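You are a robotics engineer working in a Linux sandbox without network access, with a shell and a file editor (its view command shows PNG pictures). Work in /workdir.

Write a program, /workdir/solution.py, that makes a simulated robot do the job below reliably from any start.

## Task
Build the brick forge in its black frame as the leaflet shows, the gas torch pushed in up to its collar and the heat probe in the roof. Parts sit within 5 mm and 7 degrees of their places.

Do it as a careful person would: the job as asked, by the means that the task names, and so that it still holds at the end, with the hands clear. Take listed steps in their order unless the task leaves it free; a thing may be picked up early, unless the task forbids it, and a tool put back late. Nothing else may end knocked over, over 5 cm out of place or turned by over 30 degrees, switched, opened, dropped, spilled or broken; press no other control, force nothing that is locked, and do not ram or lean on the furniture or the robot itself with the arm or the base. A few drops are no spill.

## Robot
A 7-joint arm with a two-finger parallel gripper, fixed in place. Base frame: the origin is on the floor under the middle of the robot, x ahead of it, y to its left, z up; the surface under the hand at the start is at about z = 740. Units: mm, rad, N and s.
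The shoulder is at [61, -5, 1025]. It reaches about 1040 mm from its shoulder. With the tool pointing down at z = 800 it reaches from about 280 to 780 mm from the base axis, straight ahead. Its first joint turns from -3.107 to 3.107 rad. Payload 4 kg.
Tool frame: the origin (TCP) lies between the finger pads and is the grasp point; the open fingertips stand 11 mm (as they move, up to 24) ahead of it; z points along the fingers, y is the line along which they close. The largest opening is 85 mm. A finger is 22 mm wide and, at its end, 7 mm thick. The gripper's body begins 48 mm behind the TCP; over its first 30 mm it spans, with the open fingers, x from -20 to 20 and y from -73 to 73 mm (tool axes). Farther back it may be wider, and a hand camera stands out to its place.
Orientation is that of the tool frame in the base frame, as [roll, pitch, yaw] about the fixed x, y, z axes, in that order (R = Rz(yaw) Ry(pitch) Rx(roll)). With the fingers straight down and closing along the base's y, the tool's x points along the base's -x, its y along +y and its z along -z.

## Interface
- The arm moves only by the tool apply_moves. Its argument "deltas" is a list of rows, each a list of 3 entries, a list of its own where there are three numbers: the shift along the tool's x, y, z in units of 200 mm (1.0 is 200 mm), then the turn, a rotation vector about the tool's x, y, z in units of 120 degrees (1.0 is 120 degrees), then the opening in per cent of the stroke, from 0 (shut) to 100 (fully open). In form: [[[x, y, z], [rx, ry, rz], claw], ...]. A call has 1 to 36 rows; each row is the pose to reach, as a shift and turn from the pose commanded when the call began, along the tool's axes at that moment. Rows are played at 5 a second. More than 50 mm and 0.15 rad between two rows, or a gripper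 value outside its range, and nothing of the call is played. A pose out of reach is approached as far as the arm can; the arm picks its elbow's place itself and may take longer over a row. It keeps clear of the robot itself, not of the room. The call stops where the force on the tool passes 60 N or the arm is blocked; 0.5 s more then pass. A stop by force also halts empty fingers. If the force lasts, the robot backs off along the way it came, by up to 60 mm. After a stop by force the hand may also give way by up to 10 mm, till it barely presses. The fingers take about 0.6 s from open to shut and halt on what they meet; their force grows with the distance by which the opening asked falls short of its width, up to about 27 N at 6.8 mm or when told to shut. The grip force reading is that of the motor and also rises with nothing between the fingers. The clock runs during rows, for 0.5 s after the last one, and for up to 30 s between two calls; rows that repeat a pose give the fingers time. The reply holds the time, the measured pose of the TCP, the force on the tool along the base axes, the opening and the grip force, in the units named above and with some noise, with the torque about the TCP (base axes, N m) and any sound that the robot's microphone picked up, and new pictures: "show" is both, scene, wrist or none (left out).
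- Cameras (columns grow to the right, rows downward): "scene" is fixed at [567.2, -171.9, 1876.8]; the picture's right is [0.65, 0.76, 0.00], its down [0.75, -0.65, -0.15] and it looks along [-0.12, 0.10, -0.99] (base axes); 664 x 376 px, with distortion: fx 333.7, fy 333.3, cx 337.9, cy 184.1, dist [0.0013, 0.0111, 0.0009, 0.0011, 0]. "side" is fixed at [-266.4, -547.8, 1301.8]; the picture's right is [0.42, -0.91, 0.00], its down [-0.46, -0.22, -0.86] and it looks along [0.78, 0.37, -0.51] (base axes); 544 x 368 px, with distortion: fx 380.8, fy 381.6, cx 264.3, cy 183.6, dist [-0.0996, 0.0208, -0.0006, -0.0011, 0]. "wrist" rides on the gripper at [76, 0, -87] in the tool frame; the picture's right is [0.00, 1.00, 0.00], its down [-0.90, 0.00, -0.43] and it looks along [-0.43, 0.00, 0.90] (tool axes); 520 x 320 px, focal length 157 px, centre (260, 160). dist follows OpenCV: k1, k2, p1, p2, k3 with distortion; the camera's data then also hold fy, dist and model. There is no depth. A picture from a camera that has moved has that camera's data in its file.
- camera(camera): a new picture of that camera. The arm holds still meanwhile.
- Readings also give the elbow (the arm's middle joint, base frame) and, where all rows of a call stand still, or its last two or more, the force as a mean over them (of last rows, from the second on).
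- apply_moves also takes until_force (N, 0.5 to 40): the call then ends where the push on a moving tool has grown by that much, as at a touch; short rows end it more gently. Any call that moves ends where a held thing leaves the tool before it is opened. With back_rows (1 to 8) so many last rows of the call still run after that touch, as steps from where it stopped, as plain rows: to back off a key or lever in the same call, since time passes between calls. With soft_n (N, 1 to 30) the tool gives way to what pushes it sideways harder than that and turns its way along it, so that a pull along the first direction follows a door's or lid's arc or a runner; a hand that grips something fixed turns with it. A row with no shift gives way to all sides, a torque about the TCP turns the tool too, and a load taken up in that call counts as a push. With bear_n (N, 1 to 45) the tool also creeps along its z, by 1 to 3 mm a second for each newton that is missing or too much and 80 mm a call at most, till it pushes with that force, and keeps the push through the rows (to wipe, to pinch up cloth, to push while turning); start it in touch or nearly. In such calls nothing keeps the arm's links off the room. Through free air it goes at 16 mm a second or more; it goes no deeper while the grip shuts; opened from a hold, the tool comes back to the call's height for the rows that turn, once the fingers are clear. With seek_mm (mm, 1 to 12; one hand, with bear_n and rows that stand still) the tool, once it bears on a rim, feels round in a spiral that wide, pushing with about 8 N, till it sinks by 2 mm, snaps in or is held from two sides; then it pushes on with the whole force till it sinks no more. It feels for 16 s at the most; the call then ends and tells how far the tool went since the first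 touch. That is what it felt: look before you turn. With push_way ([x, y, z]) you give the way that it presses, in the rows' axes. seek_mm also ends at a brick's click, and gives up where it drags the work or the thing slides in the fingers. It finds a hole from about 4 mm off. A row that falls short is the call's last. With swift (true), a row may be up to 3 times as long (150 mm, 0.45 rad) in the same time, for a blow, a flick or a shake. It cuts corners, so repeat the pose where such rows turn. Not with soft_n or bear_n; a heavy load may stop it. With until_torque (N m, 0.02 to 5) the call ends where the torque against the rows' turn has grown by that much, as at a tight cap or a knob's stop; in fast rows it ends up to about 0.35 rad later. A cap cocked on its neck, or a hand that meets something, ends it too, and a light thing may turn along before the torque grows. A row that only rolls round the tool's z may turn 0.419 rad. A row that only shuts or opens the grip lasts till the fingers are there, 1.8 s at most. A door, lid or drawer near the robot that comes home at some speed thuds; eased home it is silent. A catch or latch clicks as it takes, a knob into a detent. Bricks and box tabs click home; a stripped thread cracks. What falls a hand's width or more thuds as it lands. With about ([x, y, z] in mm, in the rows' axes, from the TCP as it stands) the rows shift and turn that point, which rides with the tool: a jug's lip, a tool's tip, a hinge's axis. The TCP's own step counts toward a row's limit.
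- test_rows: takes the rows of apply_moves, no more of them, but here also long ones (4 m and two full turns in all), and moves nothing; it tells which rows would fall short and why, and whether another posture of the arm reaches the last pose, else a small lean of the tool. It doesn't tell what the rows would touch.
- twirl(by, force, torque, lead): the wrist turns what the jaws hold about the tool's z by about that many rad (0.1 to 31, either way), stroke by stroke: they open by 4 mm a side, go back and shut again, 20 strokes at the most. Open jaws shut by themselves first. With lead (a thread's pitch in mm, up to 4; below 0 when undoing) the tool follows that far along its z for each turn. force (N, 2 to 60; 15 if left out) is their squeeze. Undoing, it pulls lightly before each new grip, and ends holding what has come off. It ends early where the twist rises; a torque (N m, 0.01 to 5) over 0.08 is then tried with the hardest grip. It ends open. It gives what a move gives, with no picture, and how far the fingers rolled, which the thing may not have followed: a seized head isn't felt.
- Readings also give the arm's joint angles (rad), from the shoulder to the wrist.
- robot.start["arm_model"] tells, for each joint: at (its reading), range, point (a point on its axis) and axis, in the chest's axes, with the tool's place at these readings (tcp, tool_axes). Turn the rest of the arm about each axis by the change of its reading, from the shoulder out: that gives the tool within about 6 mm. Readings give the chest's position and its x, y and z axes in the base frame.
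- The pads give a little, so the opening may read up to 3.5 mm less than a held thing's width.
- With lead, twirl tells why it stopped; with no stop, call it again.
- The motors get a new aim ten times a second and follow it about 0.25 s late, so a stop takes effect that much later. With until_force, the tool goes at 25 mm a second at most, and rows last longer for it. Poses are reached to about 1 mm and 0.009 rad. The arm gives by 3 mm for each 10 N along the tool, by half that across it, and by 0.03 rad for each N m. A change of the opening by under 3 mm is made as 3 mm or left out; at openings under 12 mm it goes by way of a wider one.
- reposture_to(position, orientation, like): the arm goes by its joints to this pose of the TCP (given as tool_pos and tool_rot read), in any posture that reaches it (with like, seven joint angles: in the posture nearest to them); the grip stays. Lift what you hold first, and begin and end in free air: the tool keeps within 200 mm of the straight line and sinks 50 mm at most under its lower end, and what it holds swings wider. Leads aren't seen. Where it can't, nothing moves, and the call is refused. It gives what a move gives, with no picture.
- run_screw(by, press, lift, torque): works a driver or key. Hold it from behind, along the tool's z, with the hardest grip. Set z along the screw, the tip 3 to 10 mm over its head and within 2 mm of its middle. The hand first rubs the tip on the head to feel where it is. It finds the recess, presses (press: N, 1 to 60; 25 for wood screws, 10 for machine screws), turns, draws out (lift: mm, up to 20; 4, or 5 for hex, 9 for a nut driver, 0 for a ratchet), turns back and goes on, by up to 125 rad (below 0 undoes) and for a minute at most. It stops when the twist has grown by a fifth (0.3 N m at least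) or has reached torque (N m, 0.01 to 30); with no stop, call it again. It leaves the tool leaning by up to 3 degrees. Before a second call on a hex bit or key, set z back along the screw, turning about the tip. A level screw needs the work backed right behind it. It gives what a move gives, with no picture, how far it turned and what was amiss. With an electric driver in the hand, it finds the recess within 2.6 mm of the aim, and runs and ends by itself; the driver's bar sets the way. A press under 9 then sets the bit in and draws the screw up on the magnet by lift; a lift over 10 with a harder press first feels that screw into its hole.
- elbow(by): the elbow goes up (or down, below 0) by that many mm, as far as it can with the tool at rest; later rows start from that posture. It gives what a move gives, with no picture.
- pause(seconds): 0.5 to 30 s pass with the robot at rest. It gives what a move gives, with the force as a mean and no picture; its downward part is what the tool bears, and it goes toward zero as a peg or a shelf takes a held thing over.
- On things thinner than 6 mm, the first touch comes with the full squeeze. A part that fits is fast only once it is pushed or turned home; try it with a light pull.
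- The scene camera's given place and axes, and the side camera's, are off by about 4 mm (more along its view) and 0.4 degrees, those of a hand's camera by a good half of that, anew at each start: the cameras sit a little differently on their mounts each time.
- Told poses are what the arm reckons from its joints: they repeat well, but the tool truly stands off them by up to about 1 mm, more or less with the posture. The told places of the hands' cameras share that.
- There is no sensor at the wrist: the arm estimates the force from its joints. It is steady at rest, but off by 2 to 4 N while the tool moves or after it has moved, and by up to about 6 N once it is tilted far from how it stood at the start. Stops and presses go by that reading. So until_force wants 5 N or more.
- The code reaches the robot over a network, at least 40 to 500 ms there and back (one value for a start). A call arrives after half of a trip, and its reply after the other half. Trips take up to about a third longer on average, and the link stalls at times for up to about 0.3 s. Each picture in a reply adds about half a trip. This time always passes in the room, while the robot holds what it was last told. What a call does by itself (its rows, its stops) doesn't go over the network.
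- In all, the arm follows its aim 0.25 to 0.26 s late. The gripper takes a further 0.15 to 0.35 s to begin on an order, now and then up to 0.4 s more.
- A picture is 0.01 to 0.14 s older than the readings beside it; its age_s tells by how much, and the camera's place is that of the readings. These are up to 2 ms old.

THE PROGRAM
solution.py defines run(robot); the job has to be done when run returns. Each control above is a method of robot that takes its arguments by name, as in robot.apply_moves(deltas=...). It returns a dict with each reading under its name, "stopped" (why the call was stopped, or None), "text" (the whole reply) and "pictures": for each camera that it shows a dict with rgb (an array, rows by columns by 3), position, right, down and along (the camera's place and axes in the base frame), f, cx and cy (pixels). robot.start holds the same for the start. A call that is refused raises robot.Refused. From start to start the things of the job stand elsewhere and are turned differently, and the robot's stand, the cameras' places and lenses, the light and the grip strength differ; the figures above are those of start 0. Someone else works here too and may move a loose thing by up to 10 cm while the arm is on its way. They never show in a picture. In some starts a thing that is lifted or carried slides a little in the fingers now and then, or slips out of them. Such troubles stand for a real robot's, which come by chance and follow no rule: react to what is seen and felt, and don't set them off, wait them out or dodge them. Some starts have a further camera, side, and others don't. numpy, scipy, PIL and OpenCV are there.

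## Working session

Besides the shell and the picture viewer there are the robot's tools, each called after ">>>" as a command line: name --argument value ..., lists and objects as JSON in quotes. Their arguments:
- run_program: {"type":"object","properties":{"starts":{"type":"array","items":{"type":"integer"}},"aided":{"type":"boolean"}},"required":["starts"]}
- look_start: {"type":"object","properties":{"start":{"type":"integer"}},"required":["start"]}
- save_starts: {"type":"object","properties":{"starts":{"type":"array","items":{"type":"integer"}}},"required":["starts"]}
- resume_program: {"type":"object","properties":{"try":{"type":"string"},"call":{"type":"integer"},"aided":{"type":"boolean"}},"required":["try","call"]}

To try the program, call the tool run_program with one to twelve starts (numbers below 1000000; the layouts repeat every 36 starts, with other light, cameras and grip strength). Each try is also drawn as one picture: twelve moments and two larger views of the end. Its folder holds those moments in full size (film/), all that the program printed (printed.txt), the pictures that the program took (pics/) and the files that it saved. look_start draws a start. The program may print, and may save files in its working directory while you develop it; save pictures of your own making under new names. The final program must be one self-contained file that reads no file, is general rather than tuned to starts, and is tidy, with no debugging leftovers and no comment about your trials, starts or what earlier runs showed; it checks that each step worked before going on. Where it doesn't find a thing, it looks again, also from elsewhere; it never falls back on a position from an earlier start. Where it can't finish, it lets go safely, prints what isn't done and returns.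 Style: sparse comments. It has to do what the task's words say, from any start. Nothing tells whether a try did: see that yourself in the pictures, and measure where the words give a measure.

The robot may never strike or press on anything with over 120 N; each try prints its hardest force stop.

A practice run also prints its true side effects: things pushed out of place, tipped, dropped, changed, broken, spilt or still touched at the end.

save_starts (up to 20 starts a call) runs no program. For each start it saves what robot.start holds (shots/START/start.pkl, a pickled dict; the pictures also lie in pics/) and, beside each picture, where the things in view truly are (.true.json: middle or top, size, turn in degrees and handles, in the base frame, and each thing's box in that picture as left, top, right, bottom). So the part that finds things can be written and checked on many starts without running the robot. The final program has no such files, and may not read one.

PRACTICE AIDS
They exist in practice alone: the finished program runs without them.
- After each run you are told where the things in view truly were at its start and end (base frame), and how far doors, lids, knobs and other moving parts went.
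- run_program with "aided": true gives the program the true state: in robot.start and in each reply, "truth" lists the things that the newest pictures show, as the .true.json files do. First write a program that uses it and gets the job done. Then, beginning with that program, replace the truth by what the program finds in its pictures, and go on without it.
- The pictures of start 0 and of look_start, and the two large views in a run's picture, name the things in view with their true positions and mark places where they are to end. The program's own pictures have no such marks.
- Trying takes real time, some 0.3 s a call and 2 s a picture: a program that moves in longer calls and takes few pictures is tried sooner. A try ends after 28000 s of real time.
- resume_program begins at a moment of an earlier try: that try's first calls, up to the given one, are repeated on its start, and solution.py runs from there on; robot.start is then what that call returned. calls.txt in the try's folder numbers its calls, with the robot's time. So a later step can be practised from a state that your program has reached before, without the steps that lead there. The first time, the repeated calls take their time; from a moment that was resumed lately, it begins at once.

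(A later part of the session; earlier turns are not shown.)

```bash
cd /workdir; cat src/c_vision.py src/d_kin.py
```

```text
# ---------------------------------------------------------------- pictures

# Colours in full light and in shade against the table's: log brightness, log red/blue, log green.
PALETTE = {
    "table": ((0.12, 0.0, 0.0), (-0.6, -0.02, 0.0), 0.05),
    "sand": ((0.5, 0.42, 0.04), (-0.55, 0.28, 0.012), 0.04),
    "pink": ((0.45, 0.51, -0.014), (-0.5, 0.36, -0.028), 0.04),
    "red": ((0.1, 0.86, -0.03), (-0.65, 0.52, -0.045), 0.08),
    "slate": ((0.03, 0.21, 0.0), (-0.65, 0.17, -0.01), 0.035),
    "iron": ((-0.3, 0.27, -0.015), (-1.1, 0.2, -0.01), 0.06),
    "wood": ((0.15, 0.72, 0.04), (-0.6, 0.52, 0.01), 0.06),
    "steel": ((0.9, 0.23, 0.0), (0.17, 0.22, 0.0), 0.05),
    "brass": ((0.1, 0.8, 0.09), (-0.35, 0.55, 0.05), 0.11),
    "yellow": ((0.25, 1.15, 0.3), (-0.5, 0.7, 0.17), 0.16)}


class Camera:
    """What the pictures of one camera share: the correction of its place, in its own axes, and the table's colour."""

    def __init__(self):
        self.mount, self.table = np.zeros(6), np.zeros(3)

    def learn_table(self, views, P):
        """The table is the bluest thing about the points P."""
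        tones = np.concatenate([t[ok] for t, ok in (v.sample(v.tone, P) for v in views)])
        self.table = np.median(tones[tones[:, 1] <= np.percentile(tones[:, 1], 12)], 0)
        for _ in range(3):
            self.table = np.median(tones[np.linalg.norm((tones - self.table) * [0.25, 1, 1], axis=1) < 0.12], 0)


class View:
    def __init__(self, picture, camera, tool=None, opening=85.0):
        self.rgb = picture["rgb"].astype(np.float32)
        self.told = pose(picture["position"], np.column_stack([picture[k] for k in ("right", "down", "along")]))
        self.focal = np.array([picture["f"], picture.get("fy") or picture["f"]])
        self.centre = np.array([picture["cx"], picture["cy"]]) - 0.5
        self.dist = picture.get("dist")
        self.camera, self.tool, self.maps = camera, tool, {}
        self.blind = Boxes([], []) if tool is None else hand(round(opening), False).grown(1.0).at(tool)
        log = np.log(cv2.GaussianBlur(self.rgb, (0, 0), 0.6) + 2)
        self.tone = np.dstack([log.mean(2), log[..., 0] - log[..., 2], log[..., 1] - (log[..., 0] + log[..., 2]) / 2])
        self.open = self.uncovered(self.blind, np.ones(self.rgb.shape[:2], np.uint8))

    @property
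    def T(self):
        return self.told @ pose(self.camera.mount[:3], rot(self.camera.mount[3:]))

    def uncovered(self, boxes, mask):
        mask = mask.copy()
        for corners in boxes.corners():
            if (apply(inv(self.T), corners)[:, 2] > 0).any():
                uv = np.clip(self.project(corners)[0], -5000, 5000)
                cv2.fillConvexPoly(mask, cv2.convexHull(np.int32(uv + 0.5)), 0)
        return mask

    def like(self, colour, lit=False):
        """For each pixel, from 0 to 1, how well it matches the colour; with lit, as on a face turned up."""
        if (colour, lit) not in self.maps:
            light, shade, tolerance = PALETTE[colour]
            scale = np.float32([0.09, tolerance, 0.3 * tolerance + 0.002])
            d = (self.tone - np.float32(self.camera.table + light)) / scale
            way = np.float32(np.subtract(shade, light)) / scale
            d -= np.clip(d @ way / (way @ way), 0, 0.2 if lit else 1)[..., None] * way
            self.maps[colour, lit] = 1 / (1 + ((d * d).sum(2) / 6) ** 3)
        return self.maps[colour, lit]

    def project(self, P):
        """Pixels of the points, and which of them fall in the picture."""
        c = apply(inv(self.T), P)
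        xy = c[..., :2] / np.maximum(c[..., 2:], 1.0)
        r2 = (xy ** 2).sum(-1, keepdims=True)
        if self.dist is not None:
            k1, k2, p1, p2, k3 = self.dist
            x, y = xy[..., :1], xy[..., 1:]
            xy = xy * (1 + r2 * (k1 + r2 * (k2 + r2 * k3))) + np.concatenate(
                [2 * p1 * x * y + p2 * (r2 + 2 * x * x), p1 * (r2 + 2 * y * y) + 2 * p2 * x * y], -1)
        uv = xy * self.focal + self.centre
        within = (uv > 2).all(-1) & (uv < np.array(self.rgb.shape[1::-1]) - 3).all(-1)
        return uv, within & (c[..., 2] > 20) & (r2[..., 0] < 4)

    def sample(self, image, P, mask=None):
        """The image's values where the points fall, and which of them the hand or the mask leaves in sight."""
        uv, within = self.project(P)
        u, v = np.moveaxis(np.where(within[..., None], uv + 0.5, 0).astype(int), -1, 0)
        return image[v, u], within & ((self.open if mask is None else mask)[v, u] > 0)

    def seen(self, thing, others):
        """The thing's edge points in sight, with their directions and outward normals, in the base frame."""
        eye = self.T[:3, 3]
        P, D, N = thing.shape.contour(apply(inv(thing.T), eye))
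        P, D, N = apply(thing.T, P), D @ thing.T[:3, :3].T, N @ thing.T[:3, :3].T
        keep = self.project(P)[1]
        keep[keep] = ~self.blind.hide(eye, P[keep])
        keep[keep] = ~others.hide(eye, P[keep])
        return P[keep], D[keep], N[keep]

    def edges_near(self, P, D, N, reach):
        """For each point the picture's best edge within reach pixels: offset, contrast and pixel normal."""
        uv = self.project(P)[0]
        along = unit(self.project(P + D)[0] - uv)
        across = along[:, ::-1] * [1, -1]
        across *= np.sign(((self.project(P + 0.5 * N)[0] - uv) * across).sum(1, keepdims=True))
        s = np.arange(-reach - 1, reach + 1.01, 0.5)
        line = 0
        for a in (-1.2, 0, 1.2):
            q = (uv[:, None] + across[:, None] * s[:, None] + a * along[:, None]).astype(np.float32)
            line = line + cv2.remap(self.rgb, q[..., 0], q[..., 1], cv2.INTER_CUBIC, borderMode=cv2.BORDER_REPLICATE)
        step, level = line[:, 2:] - line[:, :-2], line.mean((1, 2))[:, None] + 30
        grey = step.mean(2, keepdims=True)
        g = np.sqrt(grey[..., 0] ** 2 + 3 * ((step - grey) ** 2).sum(2)) / level
        s = s[1:-1]
        peak = np.pad((g[:, 1:-1] >= g[:, :-2]) & (g[:, 1:-1] > g[:, 2:]), ((0, 0), (1, 1)))
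        j = np.clip((peak * np.sqrt(g) * np.exp(-0.6 * (s / reach) ** 2)).argmax(1), 1, len(s) - 2)
        i = np.arange(len(j))
        a, b, c = g[i, j - 1], g[i, j], g[i, j + 1]
        offset = s[j] + 0.5 * np.clip((a - c) / (2 * (a - 2 * b + c) - 1e-9), -1, 1)
        return offset, b * peak[i, j], across

    def misfit(self, thing, others, about, reach):
        """The edge points' offsets in pixels, their weights, and how they change with the thing and the camera."""
        P, D, N = self.seen(thing, others)
        if len(P) < 4:
            return np.zeros((0, 12)), np.zeros(0), np.zeros(0)
        offset, contrast, across = self.edges_near(P, D, N, reach)
        uv = self.project(P)[0]
        g = np.column_stack([((self.project(P + 0.1 * e)[0] - uv) * across).sum(1) * 10 for e in np.eye(3)])
        eye, R = self.T[:3, 3], self.T[:3, :3]
        J = np.hstack([g, np.cross(P - about, g), -g @ R, -np.cross(P - eye, g) @ R])
        return J, np.clip(contrast / 0.08 - 0.25, 0, 1) / (1 + (offset / (0.3 * reach)) ** 2), offset


def spread(shift, turn, axes=np.eye(3)):
    """The stiffness that ties a fit to its first guess, from the spreads expected along and about the axes."""
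    K = np.zeros((6, 6))
    K[:3, :3] = axes @ np.diag(np.broadcast_to(shift, 3) ** -2.0) @ axes.T
    K[3:, 3:] = axes @ np.diag(np.broadcast_to(turn, 3) ** -2.0) @ axes.T
    return K


STANDING = spread(np.array([30, 30, 0.02]), np.array([1e-4, 1e-4, 0.5]))
FREE = spread(15.0, 0.2)
MOUNT = spread(2.5, 0.005)


def fit(groups, ties, views, scene=(), reaches=(5, 3, 2, 1.5, 1.5), calibrate=False):
    """Moves things or rigid lists of them, and with calibrate the camera, till their edges lie on those seen."""
    groups = [g if isinstance(g, list) else [g] for g in groups]
    everything = list(dict.fromkeys(itertools.chain(scene, *groups)))
    first = [g[0].T for g in groups]
    mount, n = views[0].camera.mount, 6 * len(groups)
    for reach in reaches:
        H, b = np.zeros((n + 6, n + 6)), np.zeros(n + 6)
        for k, group in enumerate(groups):
            own = slice(6 * k, 6 * k + 6)
            index = np.r_[own, n:n + 6]
            for thing in group:
                others = Boxes.join(o.boxes for o in everything if o is not thing).grown(-0.3)
                for view in views:
                    J, w, offset = view.misfit(thing, others, group[0].at, reach)
                    H[np.ix_(index, index)] += (J.T * w) @ J
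                    b[index] += (J.T * w) @ offset
            H[own, own] += ties[k]
            b[own] -= ties[k] @ np.r_[group[0].at - first[k][:3, 3], rotvec(group[0].T[:3, :3] @ first[k][:3, :3].T)]
        if calibrate:
            H[n:, n:] += MOUNT
            b[n:] -= MOUNT @ mount
            x = np.linalg.solve(H, b)
            mount += x[n:]
        else:
            x = np.linalg.solve(H[:n, :n], b[:n])
        for group, d in zip(groups, x.reshape(-1, 6)):
            about = group[0].at
            for thing in group:
                thing.T = shifted(turned(thing.T, d[3:], about), d[:3])


def support(thing, views, scene=(), within=1.0):
    """The share of the thing's edge points that lie on an edge in the pictures."""
    others = Boxes.join(o.boxes for o in scene if o is not thing).grown(-0.3)
    good = total = 0
    for view in views:
        P, D, N = view.seen(thing, others)
        if len(P):
            offset, contrast, _ = view.edges_near(P, D, N, 2.5)
            good += ((np.abs(offset) < within) & (contrast > 0.035)).sum()
            total += len(P)
    return good / (total + 5)


# ---------------------------------------------------------------- the arm's reach

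class Kinematics:
    """The arm with its elbow up, in the upright plane through shoulder and wrist."""

    def __init__(self, start):
        model = start["arm_model"]
        points = np.array(model["point"]) + start["chest position"]
        self.shoulder = np.r_[points[0, :2], points[1, 2]]
        self.upper = np.linalg.norm(points[3] - points[1])
        self.fore = np.linalg.norm(points[5] - points[3])
        self.tool = np.linalg.norm(np.array(model["tcp"]) - model["point"][5])
        self.limits = np.array(model["range"])

    def joints(self, T):
        z = T[:3, 2]
        w = T[:3, 3] - self.tool * z - self.shoulder
        far = np.linalg.norm(w)
        c = (far ** 2 - self.upper ** 2 - self.fore ** 2) / (2 * self.upper * self.fore)
        if abs(c) > 1 or np.hypot(w[0], w[1]) < 150:
            return None
        q1, q4 = azimuth(w), np.arccos(c)
        q2 = np.arccos(w[2] / far) - np.arctan2(self.fore * np.sin(q4), self.upper + self.fore * c)
        left, fore = heading(q1 + np.pi / 2), np.sin(q2 + q4) * heading(q1) + np.cos(q2 + q4) * EZ
        hinge = unit(np.cross(fore, z))
        q5 = np.arctan2(-np.dot(np.cross(left, hinge), fore), np.dot(left, hinge))
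        x = np.cross(z, hinge)
        q7 = np.arctan2(-np.dot(np.cross(x, T[:3, 0]), z), np.dot(x, T[:3, 0]))
        return np.array([q1, q2, 0, q4, q5, np.arccos(np.clip(np.dot(fore, z), -1, 1)), q7])

    def pose(self, q):
        out, left = heading(q[0]), heading(q[0] + np.pi / 2)
        upper, fore = (np.sin(a) * out + np.cos(a) * EZ for a in (q[1], q[1] + q[3]))
        hinge = rot(-fore * q[4]) @ left
        z = rot(hinge * q[5]) @ fore
        x = rot(-z * q[6]) @ np.cross(z, hinge)
        return facing(self.shoulder + self.upper * upper + self.fore * fore + self.tool * z, z, x)

    def ease(self, T):
        """How far, in rad, the pose keeps from joint limits and from stretched postures; below 0 it is out of reach."""
        q = self.joints(T)
        if q is None:
            return -1.0
        return min((q - self.limits[:, 0]).min() - 0.1, (self.limits[:, 1] - q).min() - 0.1,
                   q[3] - 0.25, q[5] - 0.2, 2.2 - abs(q[4]))

    def within(self, T):
        """The pose, drawn toward the shoulder as far as the arm's length demands."""
        w = T[:3, 3] - self.tool * T[:3, 2] - self.shoulder
        allowed = np.sqrt(max(((self.upper + self.fore) * 0.989) ** 2 - w[2] ** 2, 0))
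        return shifted(T, -heading(azimuth(w)) * max(0, np.hypot(w[0], w[1]) - allowed))

    def sweep(self, A, B):
        """Rows from A to B along which the joints turn evenly."""
        qa, qb = self.joints(A), self.joints(B)
        if qa is None or qb is None or (apart(A, B)[0] < 90 and apart(A, B)[1] < 0.4):
            return between(A, B)
        shares = np.linspace(0, 1, 41)
        fine = [self.pose(qa + (qb - qa) * f) for f in shares]
        s = np.cumsum([0] + [max(np.divide(apart(a, b), (44, 0.13))) for a, b in zip(fine, fine[1:])])
        n = int(np.ceil(s[-1]))
        return [self.pose(qa + (qb - qa) * f) for f in np.interp(np.arange(1, n + 1) / n * s[-1], s, shares)]
```

```bash
cd /workdir; cat src/e_detect.py src/f_arm.py
```

```text
# ---------------------------------------------------------------- finding things

CELL = 3.0
CUBE = np.array(list(itertools.product((-1, 0, 1), repeat=3)))


def grid(T, half):
    x, y = np.meshgrid(*(np.arange(-int(h / CELL), int(h / CELL) + 1) * CELL for h in half), indexing="ij")
    return apply(T, np.dstack([x, y, 0 * x]))


def find_table(views):
    """The table top's pose, x away from the robot, and its half sizes."""
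    P = grid(flat(300, 0, 0), (900, 1200))[::2, ::2]
    votes = sum(ok * (v - 0.3) for v, ok in (view.sample(view.like("table"), P) for view in views))
    mask = cv2.morphologyEx(np.uint8(votes > 0.2), cv2.MORPH_OPEN, np.ones((3, 3)))
    count, labels, stats, _ = cv2.connectedComponentsWithStats(mask)
    if count < 2:
        raise Trouble("no table in sight")
    area = stats[1:, cv2.CC_STAT_AREA]
    top = P[np.isin(labels, 1 + np.nonzero(area > 0.1 * area.max())[0])]
    centre, size, angle = cv2.minAreaRect(np.float32(top[:, :2]))
    yaw = np.radians(angle) + (size[0] > size[1]) * np.pi / 2
    return flat(*centre, yaw + np.pi * (np.dot(heading(yaw)[:2], centre) < 0)), np.sort(size) / 2


class Finder:
    """Finds things on a patch of the table in several views, leaving out what known things explain."""

    def __init__(self, views, T, half, known):
        self.views, self.T, self.P = views, T, grid(T, half)
        self.known, self.masks, self.pixels = [], [v.open for v in views], {}
        self.taken = np.pad(np.zeros(np.array(self.P.shape[:2]) - 8, bool), 4, constant_values=True)
        for thing in known:
            self.add(thing)

    def add(self, thing):
        self.known.append(thing)
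        for k, view in enumerate(self.views):
            rest = view.uncovered(thing.boxes.grown(1.5), self.masks[k])
            if thing.shape.colour:
                unlike = cv2.dilate(view.like(thing.shape.colour), np.ones((2, 2))) < 0.15
                rest |= self.masks[k] & unlike
            self.masks[k] = rest
        near = np.linalg.norm(self.P[..., :2] - thing.at[:2], axis=2) < 260
        self.taken[near] |= thing.boxes.distance(self.P[near] + 3 * EZ) == 0
        return thing

    def layer(self, k, image, z):
        if (k, z) not in self.pixels:
            uv, within = self.views[k].project(self.P + z * EZ)
            self.pixels[k, z] = np.float32(np.where(within[..., None], uv, -9))
        uv = self.pixels[k, z]
        return cv2.remap(image, uv, None, cv2.INTER_LINEAR), cv2.remap(self.masks[k], uv, None, cv2.INTER_NEAREST) > 0

    def columns(self, colour, top, levels=(), lit=True):
        """From 0 to 1, where the views agree on the colour at the top height and at all lower levels."""
        total = weight = 0
        for k, view in enumerate(self.views):
            value, counts = self.layer(k, view.like(colour, lit), top)
            for z in levels:
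                lower, ok = self.layer(k, np.maximum(view.like(colour), 0.6 - view.like("table")), z)
                value = np.where(ok, np.minimum(value, lower), value)
            w = counts * (1.6 - value)
            total, weight = total + w * value, weight + w
        return np.float32(total / (weight + 0.1))

    def match(self, image, boxes, turns=(0, np.pi), count=1, rim=0.8):
        """The best places for the boxes' footprint on the image, as (score, pose)."""
        reach = np.linalg.norm(boxes.corners()[..., :2], axis=2).max() + 9
        K = grid(np.eye(4), (reach, reach))
        d = boxes.grown(-1.5).distance(K + 2 * EZ).reshape(K.shape[:2])
        inside, ring = np.clip(1 - d / 3, 0, 1), (d > 3) & (d < 10)
        kernel = np.float32(inside / inside.sum() - rim * ring / ring.sum())
        best, angle = np.full(image.shape, -1, np.float32), np.zeros(image.shape)
        for yaw in np.arange(*turns, min(0.13, 5.5 / reach)):
            M = cv2.getRotationMatrix2D((len(K) // 2,) * 2, np.degrees(yaw), 1)
            score = cv2.filter2D(image, -1, cv2.warpAffine(kernel, M, kernel.shape), borderType=cv2.BORDER_CONSTANT)
            angle[score > best] = yaw
            best = np.maximum(best, score)
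        found = []
        for _ in range(count):
            i = np.unravel_index(best.argmax(), best.shape)
            found.append((best[i], pose(self.P[i], self.T[:3, :3] @ rot(EZ * angle[i]))))
            best[np.linalg.norm(self.P - self.P[i], axis=2) < 0.6 * reach] = -1
        return found

    def settle(self, thing, tie=STANDING):
        fit([thing], [tie], self.views, self.known, (3, 2, 1.5))
        return support(thing, self.views, self.known)

    def fixture(self, shape, footprint, top, levels=(), turns=(0, np.pi), colour=None):
        image = self.columns(colour or shape.colour, top, levels, lit=False) * ~self.taken
        score, T = self.match(image, footprint, turns)[0]
        if score < 0.15:
            return None
        thing = Thing(shape, T)
        self.settle(thing, spread(np.array([4, 4, 0.02]), np.array([1e-4, 1e-4, 0.05])))
        return self.add(thing)

    def candidates(self, shape, rest, count):
        height = 2 * rest[2, 3]
        image = self.columns(shape.colour, height - 1, (2, height / 2)) * ~self.taken
        found = [(score, Thing(shape, T @ rest)) for score, T in self.match(image, shape.boxes.at(rest), count=count)]
        return [(score + 0.5 * self.settle(thing), thing) for score, thing in found if score > 0.3]

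    def bricks(self, shape, count, attitudes=1):
        """Up to count bricks that rest on the table, upright or, with more attitudes, on any face."""
        options, found = [], []
        for rest in shape.rests[:attitudes]:
            if sum(score > 1.0 for score, _ in options) < count:
                options += self.candidates(shape, rest, count + 1)
        for score, thing in sorted(options, key=lambda o: -o[0]):
            if score > 0.78 and len(found) < count and self.room_for(thing):
                found.append(self.add(thing))
        return found

    def room_for(self, thing):
        return thing.boxes.gap(Boxes.join(t.boxes for t in self.known)) > -5

    def marks(self, shape, centres, ways):
        """How well the colours along a turned shape match the views, for each of its centres and ways."""
        total = 0
        for colour, xs, side, weight in shape.marks:
            P = centres[:, None] + ways[:, None] * np.array(xs)[:, None]
            if side:
                beside = side * unit(np.cross(EZ, ways))[:, None]
                P = np.concatenate([P + beside, P - beside], 1)
            seen = [v.sample(v.like(colour), P, mask) for v, mask in zip(self.views, self.masks)]
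            value, count = sum((v * ok).sum(1) for v, ok in seen), sum(ok.sum(1) for _, ok in seen)
            total = total + weight * (value + 0.2 * len(xs)) / (count + 0.5 * len(xs))
        return total

    def turned_part(self, shape):
        """The torch or the probe, in any attitude: first its bright end, then the way it points."""
        colour, xs = shape.marks[0][:2]
        disc = Boxes([0, 0, 0], [11, 11, 9])
        inner = cv2.erode(np.ones(self.taken.shape, np.uint8), np.ones((21, 21)), borderValue=0)
        ends = [(score, T[:3, 3] + z * EZ) for z in (13, 20, 28, 36, 45, 56, 70, 85)
                for score, T in self.match(self.columns(colour, z, lit=False) * inner, disc, (0, 0.1), 4, 1.6)]
        ways = np.array([heading(a) * np.cos(b) + EZ * np.sin(b) for a in np.arange(0, 6.28, 0.07)
                         for b in (*np.arange(-0.6, 0.61, 0.1), -1.0, -1.5)])
        x, r = shape.profile.T
        tries = []
        for _, p in sorted(ends, key=lambda e: -e[0])[:16]:
            centres = p - ways * np.mean(xs)
            above = (centres[:, 2:] + ways[:, 2:] * x - np.sqrt(1 - ways[:, 2:] ** 2) * r).min(1) > TABLE - 7
            if above.any():
                scores = self.marks(shape, centres[above], ways[above])
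                way = ways[above][scores.argmax()]
                T = facing(p - way * np.mean(xs), np.cross(way, np.cross(EZ, way)), way)
                tries.append((scores.max(), Thing(shape, T)))
        tries = [(score + self.settle(thing, spread(5.0, 0.1)), thing)
                 for score, thing in sorted(tries, key=lambda t: -t[0])[:3] if score > 0.45]
        score, thing = max(tries, key=lambda t: t[0], default=(0, None))
        return [self.add(thing)] if score > 1.15 else []

    def cradle(self, torch):
        """The torch's stand; a torch that lies level and high beside the frame hides it."""
        if torch and abs(torch.at[2] - TABLE - 36) < 7 and abs(torch.T[2, 0]) < 0.1:
            thing = Thing(CRADLE, flat(*apply(torch.T, 2 * EX)[:2], azimuth(torch.T[:3, 0]) + np.pi / 2))
            if self.room_for(thing):
                return self.add(thing)
        return self.fixture(CRADLE, CRADLE.boxes, 8)

    def leftovers(self):
        """Whatever else lies on the table, as rough boxes."""
        total = weight = 0
        for k, view in enumerate(self.views):
            for z in (2, 13):
                value, ok = self.layer(k, view.like("table"), z)
                total, weight = total + value * ok, weight + ok
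        mask = np.uint8((total < 0.12 * weight) & (weight >= 3) & ~self.taken)
        count, labels = cv2.connectedComponents(cv2.morphologyEx(mask, cv2.MORPH_OPEN, np.ones((8, 8))))
        found = []
        for k in range(1, count):
            centre, size, angle = cv2.minAreaRect(np.float32(self.P[labels == k][:, :2]))
            white = self.columns("steel", 13, lit=False)[labels == k].mean() > 0.4
            height = 70 if white else 36
            shape = Shape("clutter", Boxes([0, 0, height / 2], [size[0] / 2 + 2, size[1] / 2 + 2, height / 2]))
            found.append(Thing(shape, flat(*centre, np.radians(angle))))
        return found


def hole_depth(wall, views, scene):
    """How much darker than around it the views show the middle of the wall's sides."""
    others = Boxes.join(t.boxes for t in scene if t is not wall)
    circle = np.array([(np.cos(a), 0, np.sin(a)) for a in np.arange(12) * np.pi / 6])
    total = weight = 0
    for view in views:
        eye = apply(inv(wall.T), view.T[:3, 3])
        face = EY * np.sign(eye[1]) * 16
        facing_share = abs(unit(eye - face)[1]) - 0.1
        P = apply(wall.T, face + np.concatenate([4 * circle, 9 * circle, 22 * circle]))
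        tone, ok = view.sample(view.tone, P)
        if facing_share > 0 and abs(eye[1]) > 16 and ok.all() and not others.hide(view.T[:3, 3], P).any():
            d = np.abs(tone[:24] - np.median(tone[24:], 0))[:, :2].sum(1).mean()
            total, weight = total + d * facing_share, weight + facing_share
    return total / max(weight, 1e-6), weight


def agreement(thing, view, scene):
    """The share of the thing's inside in sight that has its colours."""
    if thing.shape.profile is None:
        marks = [(thing.shape.colour, CUBE * (thing.shape.boxes.h[0] - 4))]
    else:
        marks = [(colour, np.outer(xs, EX)) for colour, xs, side, _ in thing.shape.marks if not side]
    others = Boxes.join(t.boxes for t in scene if t is not thing)
    good = total = 0
    for colour, P in marks:
        P = apply(thing.T, P)
        value, ok = view.sample(np.maximum(view.like(colour), 0.6 - view.like("table")), P)
        ok &= ~others.hide(view.T[:3, 3], P)
        good, total = good + value[ok].sum(), total + ok.sum()
    return good / (total + 0.5)


def strange_spots(view, about, world):
    """Where the view shows, near the point, something on the table that no known thing explains."""
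    P = grid(flat(*about[:2], 0), (135, 135))
    mask = view.uncovered(Boxes.join(t.boxes for t in world.things).grown(6), view.open)
    value, ok = view.sample(view.like("table"), P, mask)
    ok &= (np.abs(apply(inv(world.table), P)[..., :2]) < world.half - 20).all(2)
    odd = cv2.morphologyEx(np.uint8(ok & (value < 0.1)), cv2.MORPH_OPEN, np.ones((4, 4)))
    count, labels, stats, _ = cv2.connectedComponentsWithStats(odd)
    return [P[labels == k].mean(0) for k in range(1, count) if stats[k, cv2.CC_STAT_AREA] > 50]


# ---------------------------------------------------------------- moving

class Arm:
    def __init__(self, robot):
        self.robot, self.state = robot, robot.start
        self.kin = Kinematics(robot.start)
        self.aim = self.T
        self.jaws = 85.0
        self.camera = Camera()
        self.sight = View(robot.start["pictures"]["wrist"], self.camera, self.T)
        self.lens = inv(self.T) @ self.sight.told

    @property
    def T(self):
        return pose(self.state["tool_pos"], Rotation.from_euler("xyz", self.state["tool_rot"]).as_matrix())

    @property
    def opening(self):
        return float(np.clip(self.state["opening"], 0, 85))

    def play(self, poses, jaws=None, **options):
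        """Plays the poses as rows; tells whether the arm got to the last one."""
        self.jaws = self.jaws if jaws is None else float(np.clip(jaws, 0, 85))
        for i in range(0, len(poses), 36):
            steps = [inv(self.aim) @ T for T in poses[i:i + 36]]
            rows = [[(D[:3, 3] / 200).tolist(), (rotvec(D[:3, :3]) / np.radians(120)).tolist(), self.jaws / 0.85]
                    for D in steps]
            self.state = self.robot.apply_moves(deltas=rows, **options)
            self.aim = poses[i:i + 36][-1]
            far, angle = apart(self.aim, self.T)
            if self.state["stopped"] or far > 10 or angle > 0.06:
                self.aim = self.T
                return False
        return True

    def follow(self, poses, jaws=None, **options):
        return self.play(through(self.aim, poses), jaws, **options)

    def grip(self, jaws):
        self.play([self.aim], jaws)

    def aimed(self, eye, z, x):
        """The tool's pose with the axes z and x that puts the camera at eye."""
        T = facing(eye, z, x)
        return shifted(T, -T[:3, :3] @ self.lens[:3, 3])

    def look(self):
        return View(self.robot.camera(camera="wrist")["pictures"]["wrist"], self.camera, self.T, self.opening)

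    def reposture(self, T):
        angles = Rotation.from_matrix(T[:3, :3]).as_euler("xyz")
        self.state = self.robot.reposture_to(position=T[:3, 3].tolist(), orientation=angles.tolist(),
                                             like=self.kin.joints(T).tolist())
        self.aim = self.T
```

```bash
cd /workdir; cat src/g_plan.py
```

```text
# ---------------------------------------------------------------- planning

class Step:
    """A part's place in the frame's axes, and the offsets by which it gets there.

    The first offset is above all else, the second is the last one in free air. A part that goes into the part of
    another step, its base, follows that one's shift."""

    def __init__(self, name, shape, place, entry, R=None, base=None):
        self.name, self.shape, self.T, self.base = name, shape, pose(place, R), base
        self.entry = np.array(entry, float)

    def goals(self, world):
        if self.shape is PROBE:
            turns = [EX * a for a in np.arange(16) * np.pi / 8]
        else:
            turns = [0 * EX] + ([] if self.shape is TORCH else list(np.pi * np.eye(3)))
        T = world.frame.T @ self.T
        if self.base in world.placed:
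            T = shifted(T, (world.placed[self.base].at - apply(world.frame.T, self.base.T[:3, 3])) * [1, 1, 0])
        return [T @ pose(R=rot(w)) for w in turns]

    def way(self, world, T):
        return [shifted(T, world.frame.T[:3, :3] @ d) for d in self.entry]

    def error(self, world, thing):
        """How far the thing's corners, or the ends of its axis, lie from their places, in the frame's axes."""
        goal = min(self.goals(world), key=lambda T: apart(T, thing.T)[1])
        P = self.shape.boxes.corners()[0] if self.shape.profile is None else np.outer(self.shape.profile[[0, -1], 0], EX)
        return (apply(thing.T, P) - apply(goal, P)) @ world.frame.T[:3, :3]


def wall_step(name, side):
    """In beside the posts' flanges, back to the plate, out to the posts, down."""
    entry = [(-4, -16, 104), (-4, -16, 36), (-3, -15, 23), (0.8, -15, 23), (0.8, 1.2, 23), (0.5, 1, 0)]
    return Step(name, WALL, (0, 44.5 * side, LEDGE + 38), np.multiply(entry, (1, side, 1)))


def roof_step(name, end):
    entry = [(-4, 0, 50), (-4, 0, 26), (-4, 0, 6), (1, 0, 5), (1, 0, 0)]
    return Step(name, ROOF, (52 * end, 0, EAVES + 16), np.multiply(entry, (end, 1, 1)))


def door_step(name, side):
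    entry = [(-12, 0, 110), (-7, 0, 30), (0.3, 0, 20), (0.3, 0, 0)]
    return Step(name, DOOR, (-97, 40.5 * side, FLOOR + 41), entry)


EAVES = LEDGE + 76
PLAIN, DRILLED = wall_step("plain wall", 1), wall_step("drilled wall", -1)
MIDDLE = Step("drilled roof brick", CROWN, (0, 0, EAVES + 26), [(0, 0, 64), (0, 0, 42), (0, 0, 0)])
STEPS = [
    Step("hearth slab", HEARTH, (0, 0, FLOOR + 11), [(-4, 0, 110), (-4, 0, 48), (-4, 0, 22), (0.6, 0, 17), (0.6, 0, 0)]),
    PLAIN, DRILLED,
    Step("back brick", BACK, (60, 0, FLOOR + 51.75), [(-6, 0, 92), (-6, 0, 68), (-5, 0, 6), (0.5, 0, 5), (0.5, 0, 0)]),
    roof_step("back roof brick", 1), roof_step("front roof brick", -1), MIDDLE,
    Step("gas torch", TORCH, (0, -120.5, 58), [(0, -42, 65), (0, -38, 24), (0, -35, 0.5), (0, 0, 0.5)],
         rot(EZ * np.pi / 2), DRILLED),
    Step("heat probe", PROBE, (0, 0, EAVES + 32.5), [(0, 0, 96), (0, 0, 76), (0, 0, 0)], rot(EY * np.pi / 2), MIDDLE),
    door_step("left door", 1), door_step("right door", -1)]
PARTS = {shape: sum(s.shape is shape for s in STEPS) for shape in (WALL, CROWN, ROOF, HEARTH, DOOR, BACK, PROBE, TORCH)}
TILTS = [s * t for t in (0, 0.12, 0.24, 0.37, 0.5, 0.65, 0.8, 0.92) for s in {1, -1 if t else 1}]
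OVERHEAD = 96.0
RELEASE = 10.0


def levelled(T):
    """The same pose of a turned shape, rolled so that its y axis lies level."""
    y = np.cross(EZ, T[:3, 0]) if abs(T[2, 0]) < 0.98 else T[:3, 1]
    return facing(T[:3, 3], np.cross(T[:3, 0], y), T[:3, 0])


def holds(thing):
    """Where the pads may take the thing: point, closing axis, top, how far the tips pass the point, width, cost."""
    if thing.shape is TORCH:
        spots = [(x, 21, abs(x - 26) / 40) for x in (30, 36, 23, 10, -8, -28)] + [(76, 25, 2.5)]
        return [(EX * x, EY, EZ, d, w, c + (13 - d) / 16) for x, w, c in spots for d in (13, 9, 5)]
    if thing.shape is PROBE:
        return [(EX * x, EY, EZ, d, w, c + (9 - d) / 8) for x, w, c in ((-35.5, 28, 0), (-4, 10, 2.5))
                for d in (9, 6, 4)]
    h, axes, found = thing.shape.boxes.h[0], np.eye(3), []
    k = np.abs(thing.T[2, :3]).argmax()
    top = axes[k] * np.sign(thing.T[2, k])
    for j in (j for j in range(3) if j != k and h[j] < 39):
        i = 3 - j - k
        for shift, depth in itertools.product((0, -5, 5, -14, 14, -26, 26, -42, 42), (28, 20, 14, 10)):
            if abs(shift) < h[i] - 10 and depth < 2 * h[k]:
                cost = abs(shift) / 18 + (shift / 30) ** 2 + 12 / depth + (depth < 12) + (h[j] > h[i]) * 0.1
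                found.append((axes[i] * shift + top * (h[k] - depth / 2), axes[j], top, depth / 2, 2 * h[j], cost))
    return found


class Grip:
    """G is the tool in the thing's axes, T the tool at the pick. A leaning pick tips the thing into line with it."""

    def __init__(self, G, T, width, cost):
        self.G, self.T, self.width, self.cost = G, T, width, cost
        self.opening = self.approach = self.lift = None


class World:
    def __init__(self, kin, table, half):
        self.kin, self.table, self.half = kin, table, half
        self.frame, self.fixed, self.loose, self.placed = None, [], [], {}
        x, y = half + 20
        self.top = Boxes.spans([(-x, x, -y, y, -50, 0)]).at(table)
        self.room = Boxes.join([
            Boxes.spans(mirrored([(-x, x, y, y + 50, 0, 900)]) + [(x, x + 50, -y, y, 0, 900)]).at(table),
            Boxes.spans([(-65, 65, -65, 65, 0, 360)]).at(flat(*kin.shoulder[:2], 0))])

    @property
    def forge(self):
        return [self.frame, *self.placed.values()]

    @property
    def things(self):
        return self.forge + self.fixed + self.loose

    def solid(self, *without):
        return Boxes.join([self.room] + [t.boxes for t in self.things if t not in without])

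    def reachable(self, poses):
        return all(self.kin.ease(T) > 0 for T in poses)

    def route(self, A, B, body, solid):
        """Rows from A to B that keep the body clear of everything; None where there are none."""
        x, y = self.half + 20
        solid = Boxes.join([solid, Boxes.spans([(-x, x, -y, y, 0, OVERHEAD - 12)]).at(self.table)])
        need = min(14, body.along([A, B]).gap(solid) - 1.5)
        for level, far in ((0, 900), (135, 900), (180, 900), (135, 600), (190, 560), (240, 520), (300, 480)):
            a, b = (self.raised(T, body, level, far) for T in (A, B))
            rows = [*between(A, a), *self.kin.sweep(a, b), *between(b, B)] if level else self.kin.sweep(A, B)
            rows = [T for T, before in zip(rows, [A] + rows) if max(apart(T, before)) > 1e-6] or [B]
            if body.along(through(A, rows, 25)).gap(solid) > need and all(self.kin.ease(T) > -0.06 for T in (a, b)):
                return rows
        return None

    def raised(self, T, body, level, far):
        out = (T[:3, 3] - self.kin.shoulder) * [1, 1, 0]
        up = max(0, TABLE + level - body.at(T).corners()[..., 2].min())
        return self.kin.within(shifted(T, up * EZ - unit(out) * max(0, np.linalg.norm(out) - far)))

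    def grips(self, thing):
        """All ways to take the thing from above, the most promising first."""
        is_round = thing.shape.profile is not None
        if is_round:
            thing.T = levelled(thing.T)
        leans = (0, 0.2, -0.2, 0.4, -0.4, 0.6, -0.6) if is_round else (0, 0.08, 0.15, 0.22, 0.3, 0.38, 0.46)
        if is_round and abs(thing.T[2, 0]) > 0.7:
            leans = np.arange(-5, 7) * np.pi / 6
        outward, options = heading(azimuth(thing.at - self.kin.shoulder)), []
        for p, axis, top, beyond, width, cost in holds(thing):
            along, about = np.cross(axis, top), apply(thing.T, p)
            hinge = thing.T[:3, :3] @ along
            hinge = hinge * (1 if is_round or np.cross(hinge, -EZ) @ outward > 0 else -1)
            turns = [turned(np.eye(4), hinge * lean, about) @ thing.T for lean in leans]
            for tilt in TILTS:
                z = along * np.sin(tilt) - top * np.cos(tilt)
                G = facing(p + z * (beyond - fingertip(width)), z, np.cross(axis, z))
                for G in (G, G * [-1, -1, 1, 1]):
                    for lean, turn in zip(leans, turns):
                        T = turn @ G
                        extra = 0 if is_round else 8 * lean + (lean > 0)
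                        if T[2, 2] < -0.55:
                            options.append(Grip(G, T, width, cost + extra + 3 * (1 + T[2, 2])))
        return sorted(options, key=lambda g: g.cost)

    def rise(self, T, way, body):
        """Poses that lead from T along the way till the body is above all loose things."""
        far = max(45, (TABLE + OVERHEAD + 4 - body.at(T).corners()[..., 2].min()) / way[2])
        return [self.kin.within(shifted(T, way * s)) for s in np.linspace(0, far, int(far / 14) + 2)[1:]]

    def pick(self, thing, grip, solid):
        """Finds the grip its opening and its ways in and out. Gives the cost of their tightness, or None."""
        shut = hand(round(grip.width))
        own = thing.shape.boxes.at(inv(grip.G))
        if shut.at(grip.T).gap(self.top) < 1.5 or shut.grown(-0.6).gap(own) < -0.5 * (thing.shape.profile is not None):
            return None
        if shut.at(grip.T).gap(solid) < 3:
            return None
        options = []
        for spare in (26, 18, 12, 8):
            opening = min(85, round(grip.width + spare))
            body = hand(opening)
            if body.at(grip.T).gap(self.top) < 1.5:
                continue
            for way in (-grip.T[:3, 2], EZ):
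                path = self.rise(grip.T, way, body)
                swept = Boxes.join([body.along([grip.T, *path]), shut.at(grip.T)])
                gap = min(swept.gap(solid), 1.5 * body.along([grip.T, *path]).gap(thing.boxes))
                if gap > 2.5 and self.reachable(path[-1:]):
                    options.append((4 / gap - 0.001 * spare, opening, path))
                if gap > 8 or grip.T[2, 2] < -0.999:
                    break
            if options and options[-1][0] < 0.4:
                break
        if not options:
            return None
        cost, grip.opening, grip.approach = min(options, key=lambda o: o[0])
        for way in (EZ, -grip.T[:3, 2]):
            grip.lift = self.rise(grip.T, way, Boxes.join([shut, own]))
            if self.reachable(grip.lift[-1:]) and shut.along(grip.lift).gap(solid) > 2 \
                    and own.along(grip.lift).gap(solid) > min(0.5, thing.boxes.gap(solid) - 1):
                return cost
        return None

    def put(self, way, width, solid):
        """The cost of the hand's taking this way in and its way out again, or None."""
        end = way[-1]
        if end[2, 2] > -0.55 or not self.reachable([end, way[0]]):
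            return None
        body = hand(min(85, round(width + RELEASE)))
        swept = Boxes.join([hand(round(width)).along(through(way[0], way, 15)), body.at(end)])
        gap = min(swept.gap(solid), swept.gap(self.top))
        if gap < 1.5:
            return None
        for out in (-end[:3, 2], EZ):
            path = self.rise(end, out, body)
            if body.along(path).gap(solid) > 1.5 and self.reachable(path[-1:]):
                return 3 / gap + 3 * (1 + end[2, 2]) + 2 * max(0, 0.3 - self.kin.ease(end)), path
        return None

    def seating(self, step, G, width, solid):
        """The best of the step's goals for a thing held by G, as (cost, goal, way out), or None."""
        options = []
        for goal in step.goals(self):
            result = self.put(step.way(self, goal @ G), width, solid)
            if result:
                options.append((result[0], goal, result[1]))
        return min(options, key=lambda o: o[0], default=None)

    def best_grip(self, thing, price, solid, near=None):
        """The grip that costs least along with the price of what follows it; None where there is none."""
        best, least, prices, stop = None, np.inf, {}, np.inf
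        for grip in self.grips(thing):
            if grip.cost > min(least - 0.6, stop):
                break
            ease = self.kin.ease(grip.T)
            if ease <= 0 or not prices.get(id(grip.G), True):
                continue
            cost = self.pick(thing, grip, solid)
            if cost is not None and id(grip.G) not in prices:
                prices[id(grip.G)] = price(grip)
            if cost is not None and prices[id(grip.G)]:
                cost += grip.cost + 2 * max(0, 0.3 - ease) + prices[id(grip.G)][0]
                if near is not None:
                    cost += 0.4 * min(1.0, apart(near, grip.T)[1] * 5)
                if cost < least:
                    best, least, stop = grip, cost, min(stop, grip.cost + 1.5)
        return best

    def grip_for(self, thing, step, near=None, solid=None):
        """A grip that serves the step, or with no step one by which the thing can be set aside."""
        solid = solid or self.solid(thing)
        if step is None:
            return self.best_grip(thing, lambda g: self.resting(thing, g.G, g.width), solid, near)
        if abs(thing.T[2, 2]) < 0.7 and thing.shape.profile is None:
            return None
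        return self.best_grip(thing, lambda g: self.seating(step, g.G, g.width, solid), solid, near)

    def resting(self, thing, G, width):
        """How a thing held by G is best set on the table, as (cost, pose): upright, else turned a step that way."""
        options = []
        for T in thing.shape.rests:
            tool = T @ G
            if tool[2, 2] < -0.55 and hand(round(width)).at(tool).corners()[..., 2].min() > 1.5:
                same = abs(T[2, :3] @ thing.T[2, :3]) > 0.7
                options.append((3 * (1 + tool[2, 2]) + (0 if abs(T[2, 2]) > 0.7 else 10 if same else 4), T))
        return min(options, key=lambda o: o[0], default=None)

    def parking(self, thing, G, width):
        """A free place on the table for the held thing, from which it is easy to take again: (goal, way out)."""
        rest, solid = self.resting(thing, G, width), self.solid(thing)
        if rest is None:
            return None
        P = grid(self.table, self.half)[::3, ::3]
        site = Boxes.spans([(-190, 120, -110, 110, 0, 50), (-60, 60, -270, 0, 0, 50)]).at(self.frame.T)
        crowd = Boxes.join([solid, site])
        room = np.array([crowd.distance(row + 15 * EZ) for row in P])
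        room = np.minimum(room, (self.half - np.abs(apply(inv(self.table), P)[..., :2])).min(2))
        far = np.linalg.norm((P - self.kin.shoulder)[..., :2], axis=2)
        outline = thing.shape.boxes.at(rest[1]).corners().reshape(-1, 3)
        outline = np.concatenate([outline * f for f in (1, 0.5, 0)])
        options = []
        for i, j in zip(*np.nonzero((room > 45) & (far > 300) & (far < 660))):
            for yaw in np.arange(8) * np.pi / 4 if i % 2 == j % 2 == 0 else ():
                T = flat(*P[i, j, :2], azimuth(P[i, j] - self.kin.shoulder) + yaw)
                u, v = np.round(apply(inv(self.table) @ T, outline)[:, :2] / (3 * CELL) + np.divide(room.shape, 2)).T
                gap = room[np.int32(u.clip(0, len(room) - 1)), np.int32(v.clip(0, room.shape[1] - 1))].min()
                cost = 60 / max(gap, 1) + abs(far[i, j] - 480) / 150 + np.linalg.norm(P[i, j] - thing.at) / 600
                if gap > 22:
                    options.append((cost, T @ rest[1]))
        steps = [s for s in STEPS if s.shape is thing.shape and s not in self.placed and abs(rest[1][2, 2]) > 0.7]
        found = []
        for _, goal in sorted(options, key=lambda o: o[0])[:200]:
            result = self.put([shifted(goal @ G, EZ * (OVERHEAD + 4)), goal @ G], width, solid)
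            if result and result[0] < 2.5 + rest[0]:
                found.append((goal, result[1]))
                if self.grip_for(Thing(thing.shape, goal), steps[0] if steps else None, solid=solid):
                    return found[-1]
                if len(found) > 5:
                    break
        return found[0] if found else None

    def hinders(self, step, thing):
        """The loose things that keep the thing from being brought to the step's place."""
        goal = Thing(step.shape, step.goals(self)[0])
        path = step.shape.boxes.along(through(goal.T, step.way(self, goal.T)[::-1], 15))
        near = sorted((t for t in self.loose if t is not thing and t.boxes.distance(goal.at)[0] < 220),
                      key=lambda t: t.boxes.distance(goal.at)[0])
        chamber = Boxes.spans([(-114, 77, -61, 61, 0, 150)]).at(self.frame.T)
        inside = [t for t in near if t.boxes.gap(path) < 4 or t.boxes.gap(chamber) < -1]
        if inside:
            return inside
        tools = {id(g.G): g for g in self.grips(goal)[:600]}.values()
        for count in range(len(near) + 1):
            solid = self.solid(thing, *near[:count])
            if any(self.seating(step, g.G, g.width, solid) for g in tools):
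                return near[count - 1:count] if count else []
        return []

    def walled_in(self):
        """The loose things that the growing forge would put out of the hand's reach."""
        found = []
        for thing in self.loose:
            last = max(k for k, step in enumerate(STEPS) if step.shape is thing.shape)
            if thing.boxes.distance(self.frame.at)[0] < 200 and last:
                built = [s.shape.boxes.at(self.frame.T @ s.T) for s in STEPS[:last]]
                solid = Boxes.join([self.solid(*self.loose)] + built)
                if not self.grip_for(thing, None, solid=solid):
                    found.append(thing)
        return found

    def next_move(self, step, thing):
        """What to carry next for the step's sake: (thing, grip, the step or None for setting aside)."""
        for other in self.hinders(step, thing):
            move = self.aside(other)
            if move:
                return move
        grip = self.grip_for(thing, step)
        return (thing, grip, step) if grip else self.aside(thing)

    def aside(self, thing):
        """The move that sets the thing aside, or else the nearest of its neighbours."""
        for other in sorted(self.loose, key=lambda t: t.boxes.gap(thing.boxes, 120) - 999 * (t is thing))[:4]:
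            grip = self.grip_for(other, None)
            if grip:
                return other, grip, None
        return None
```

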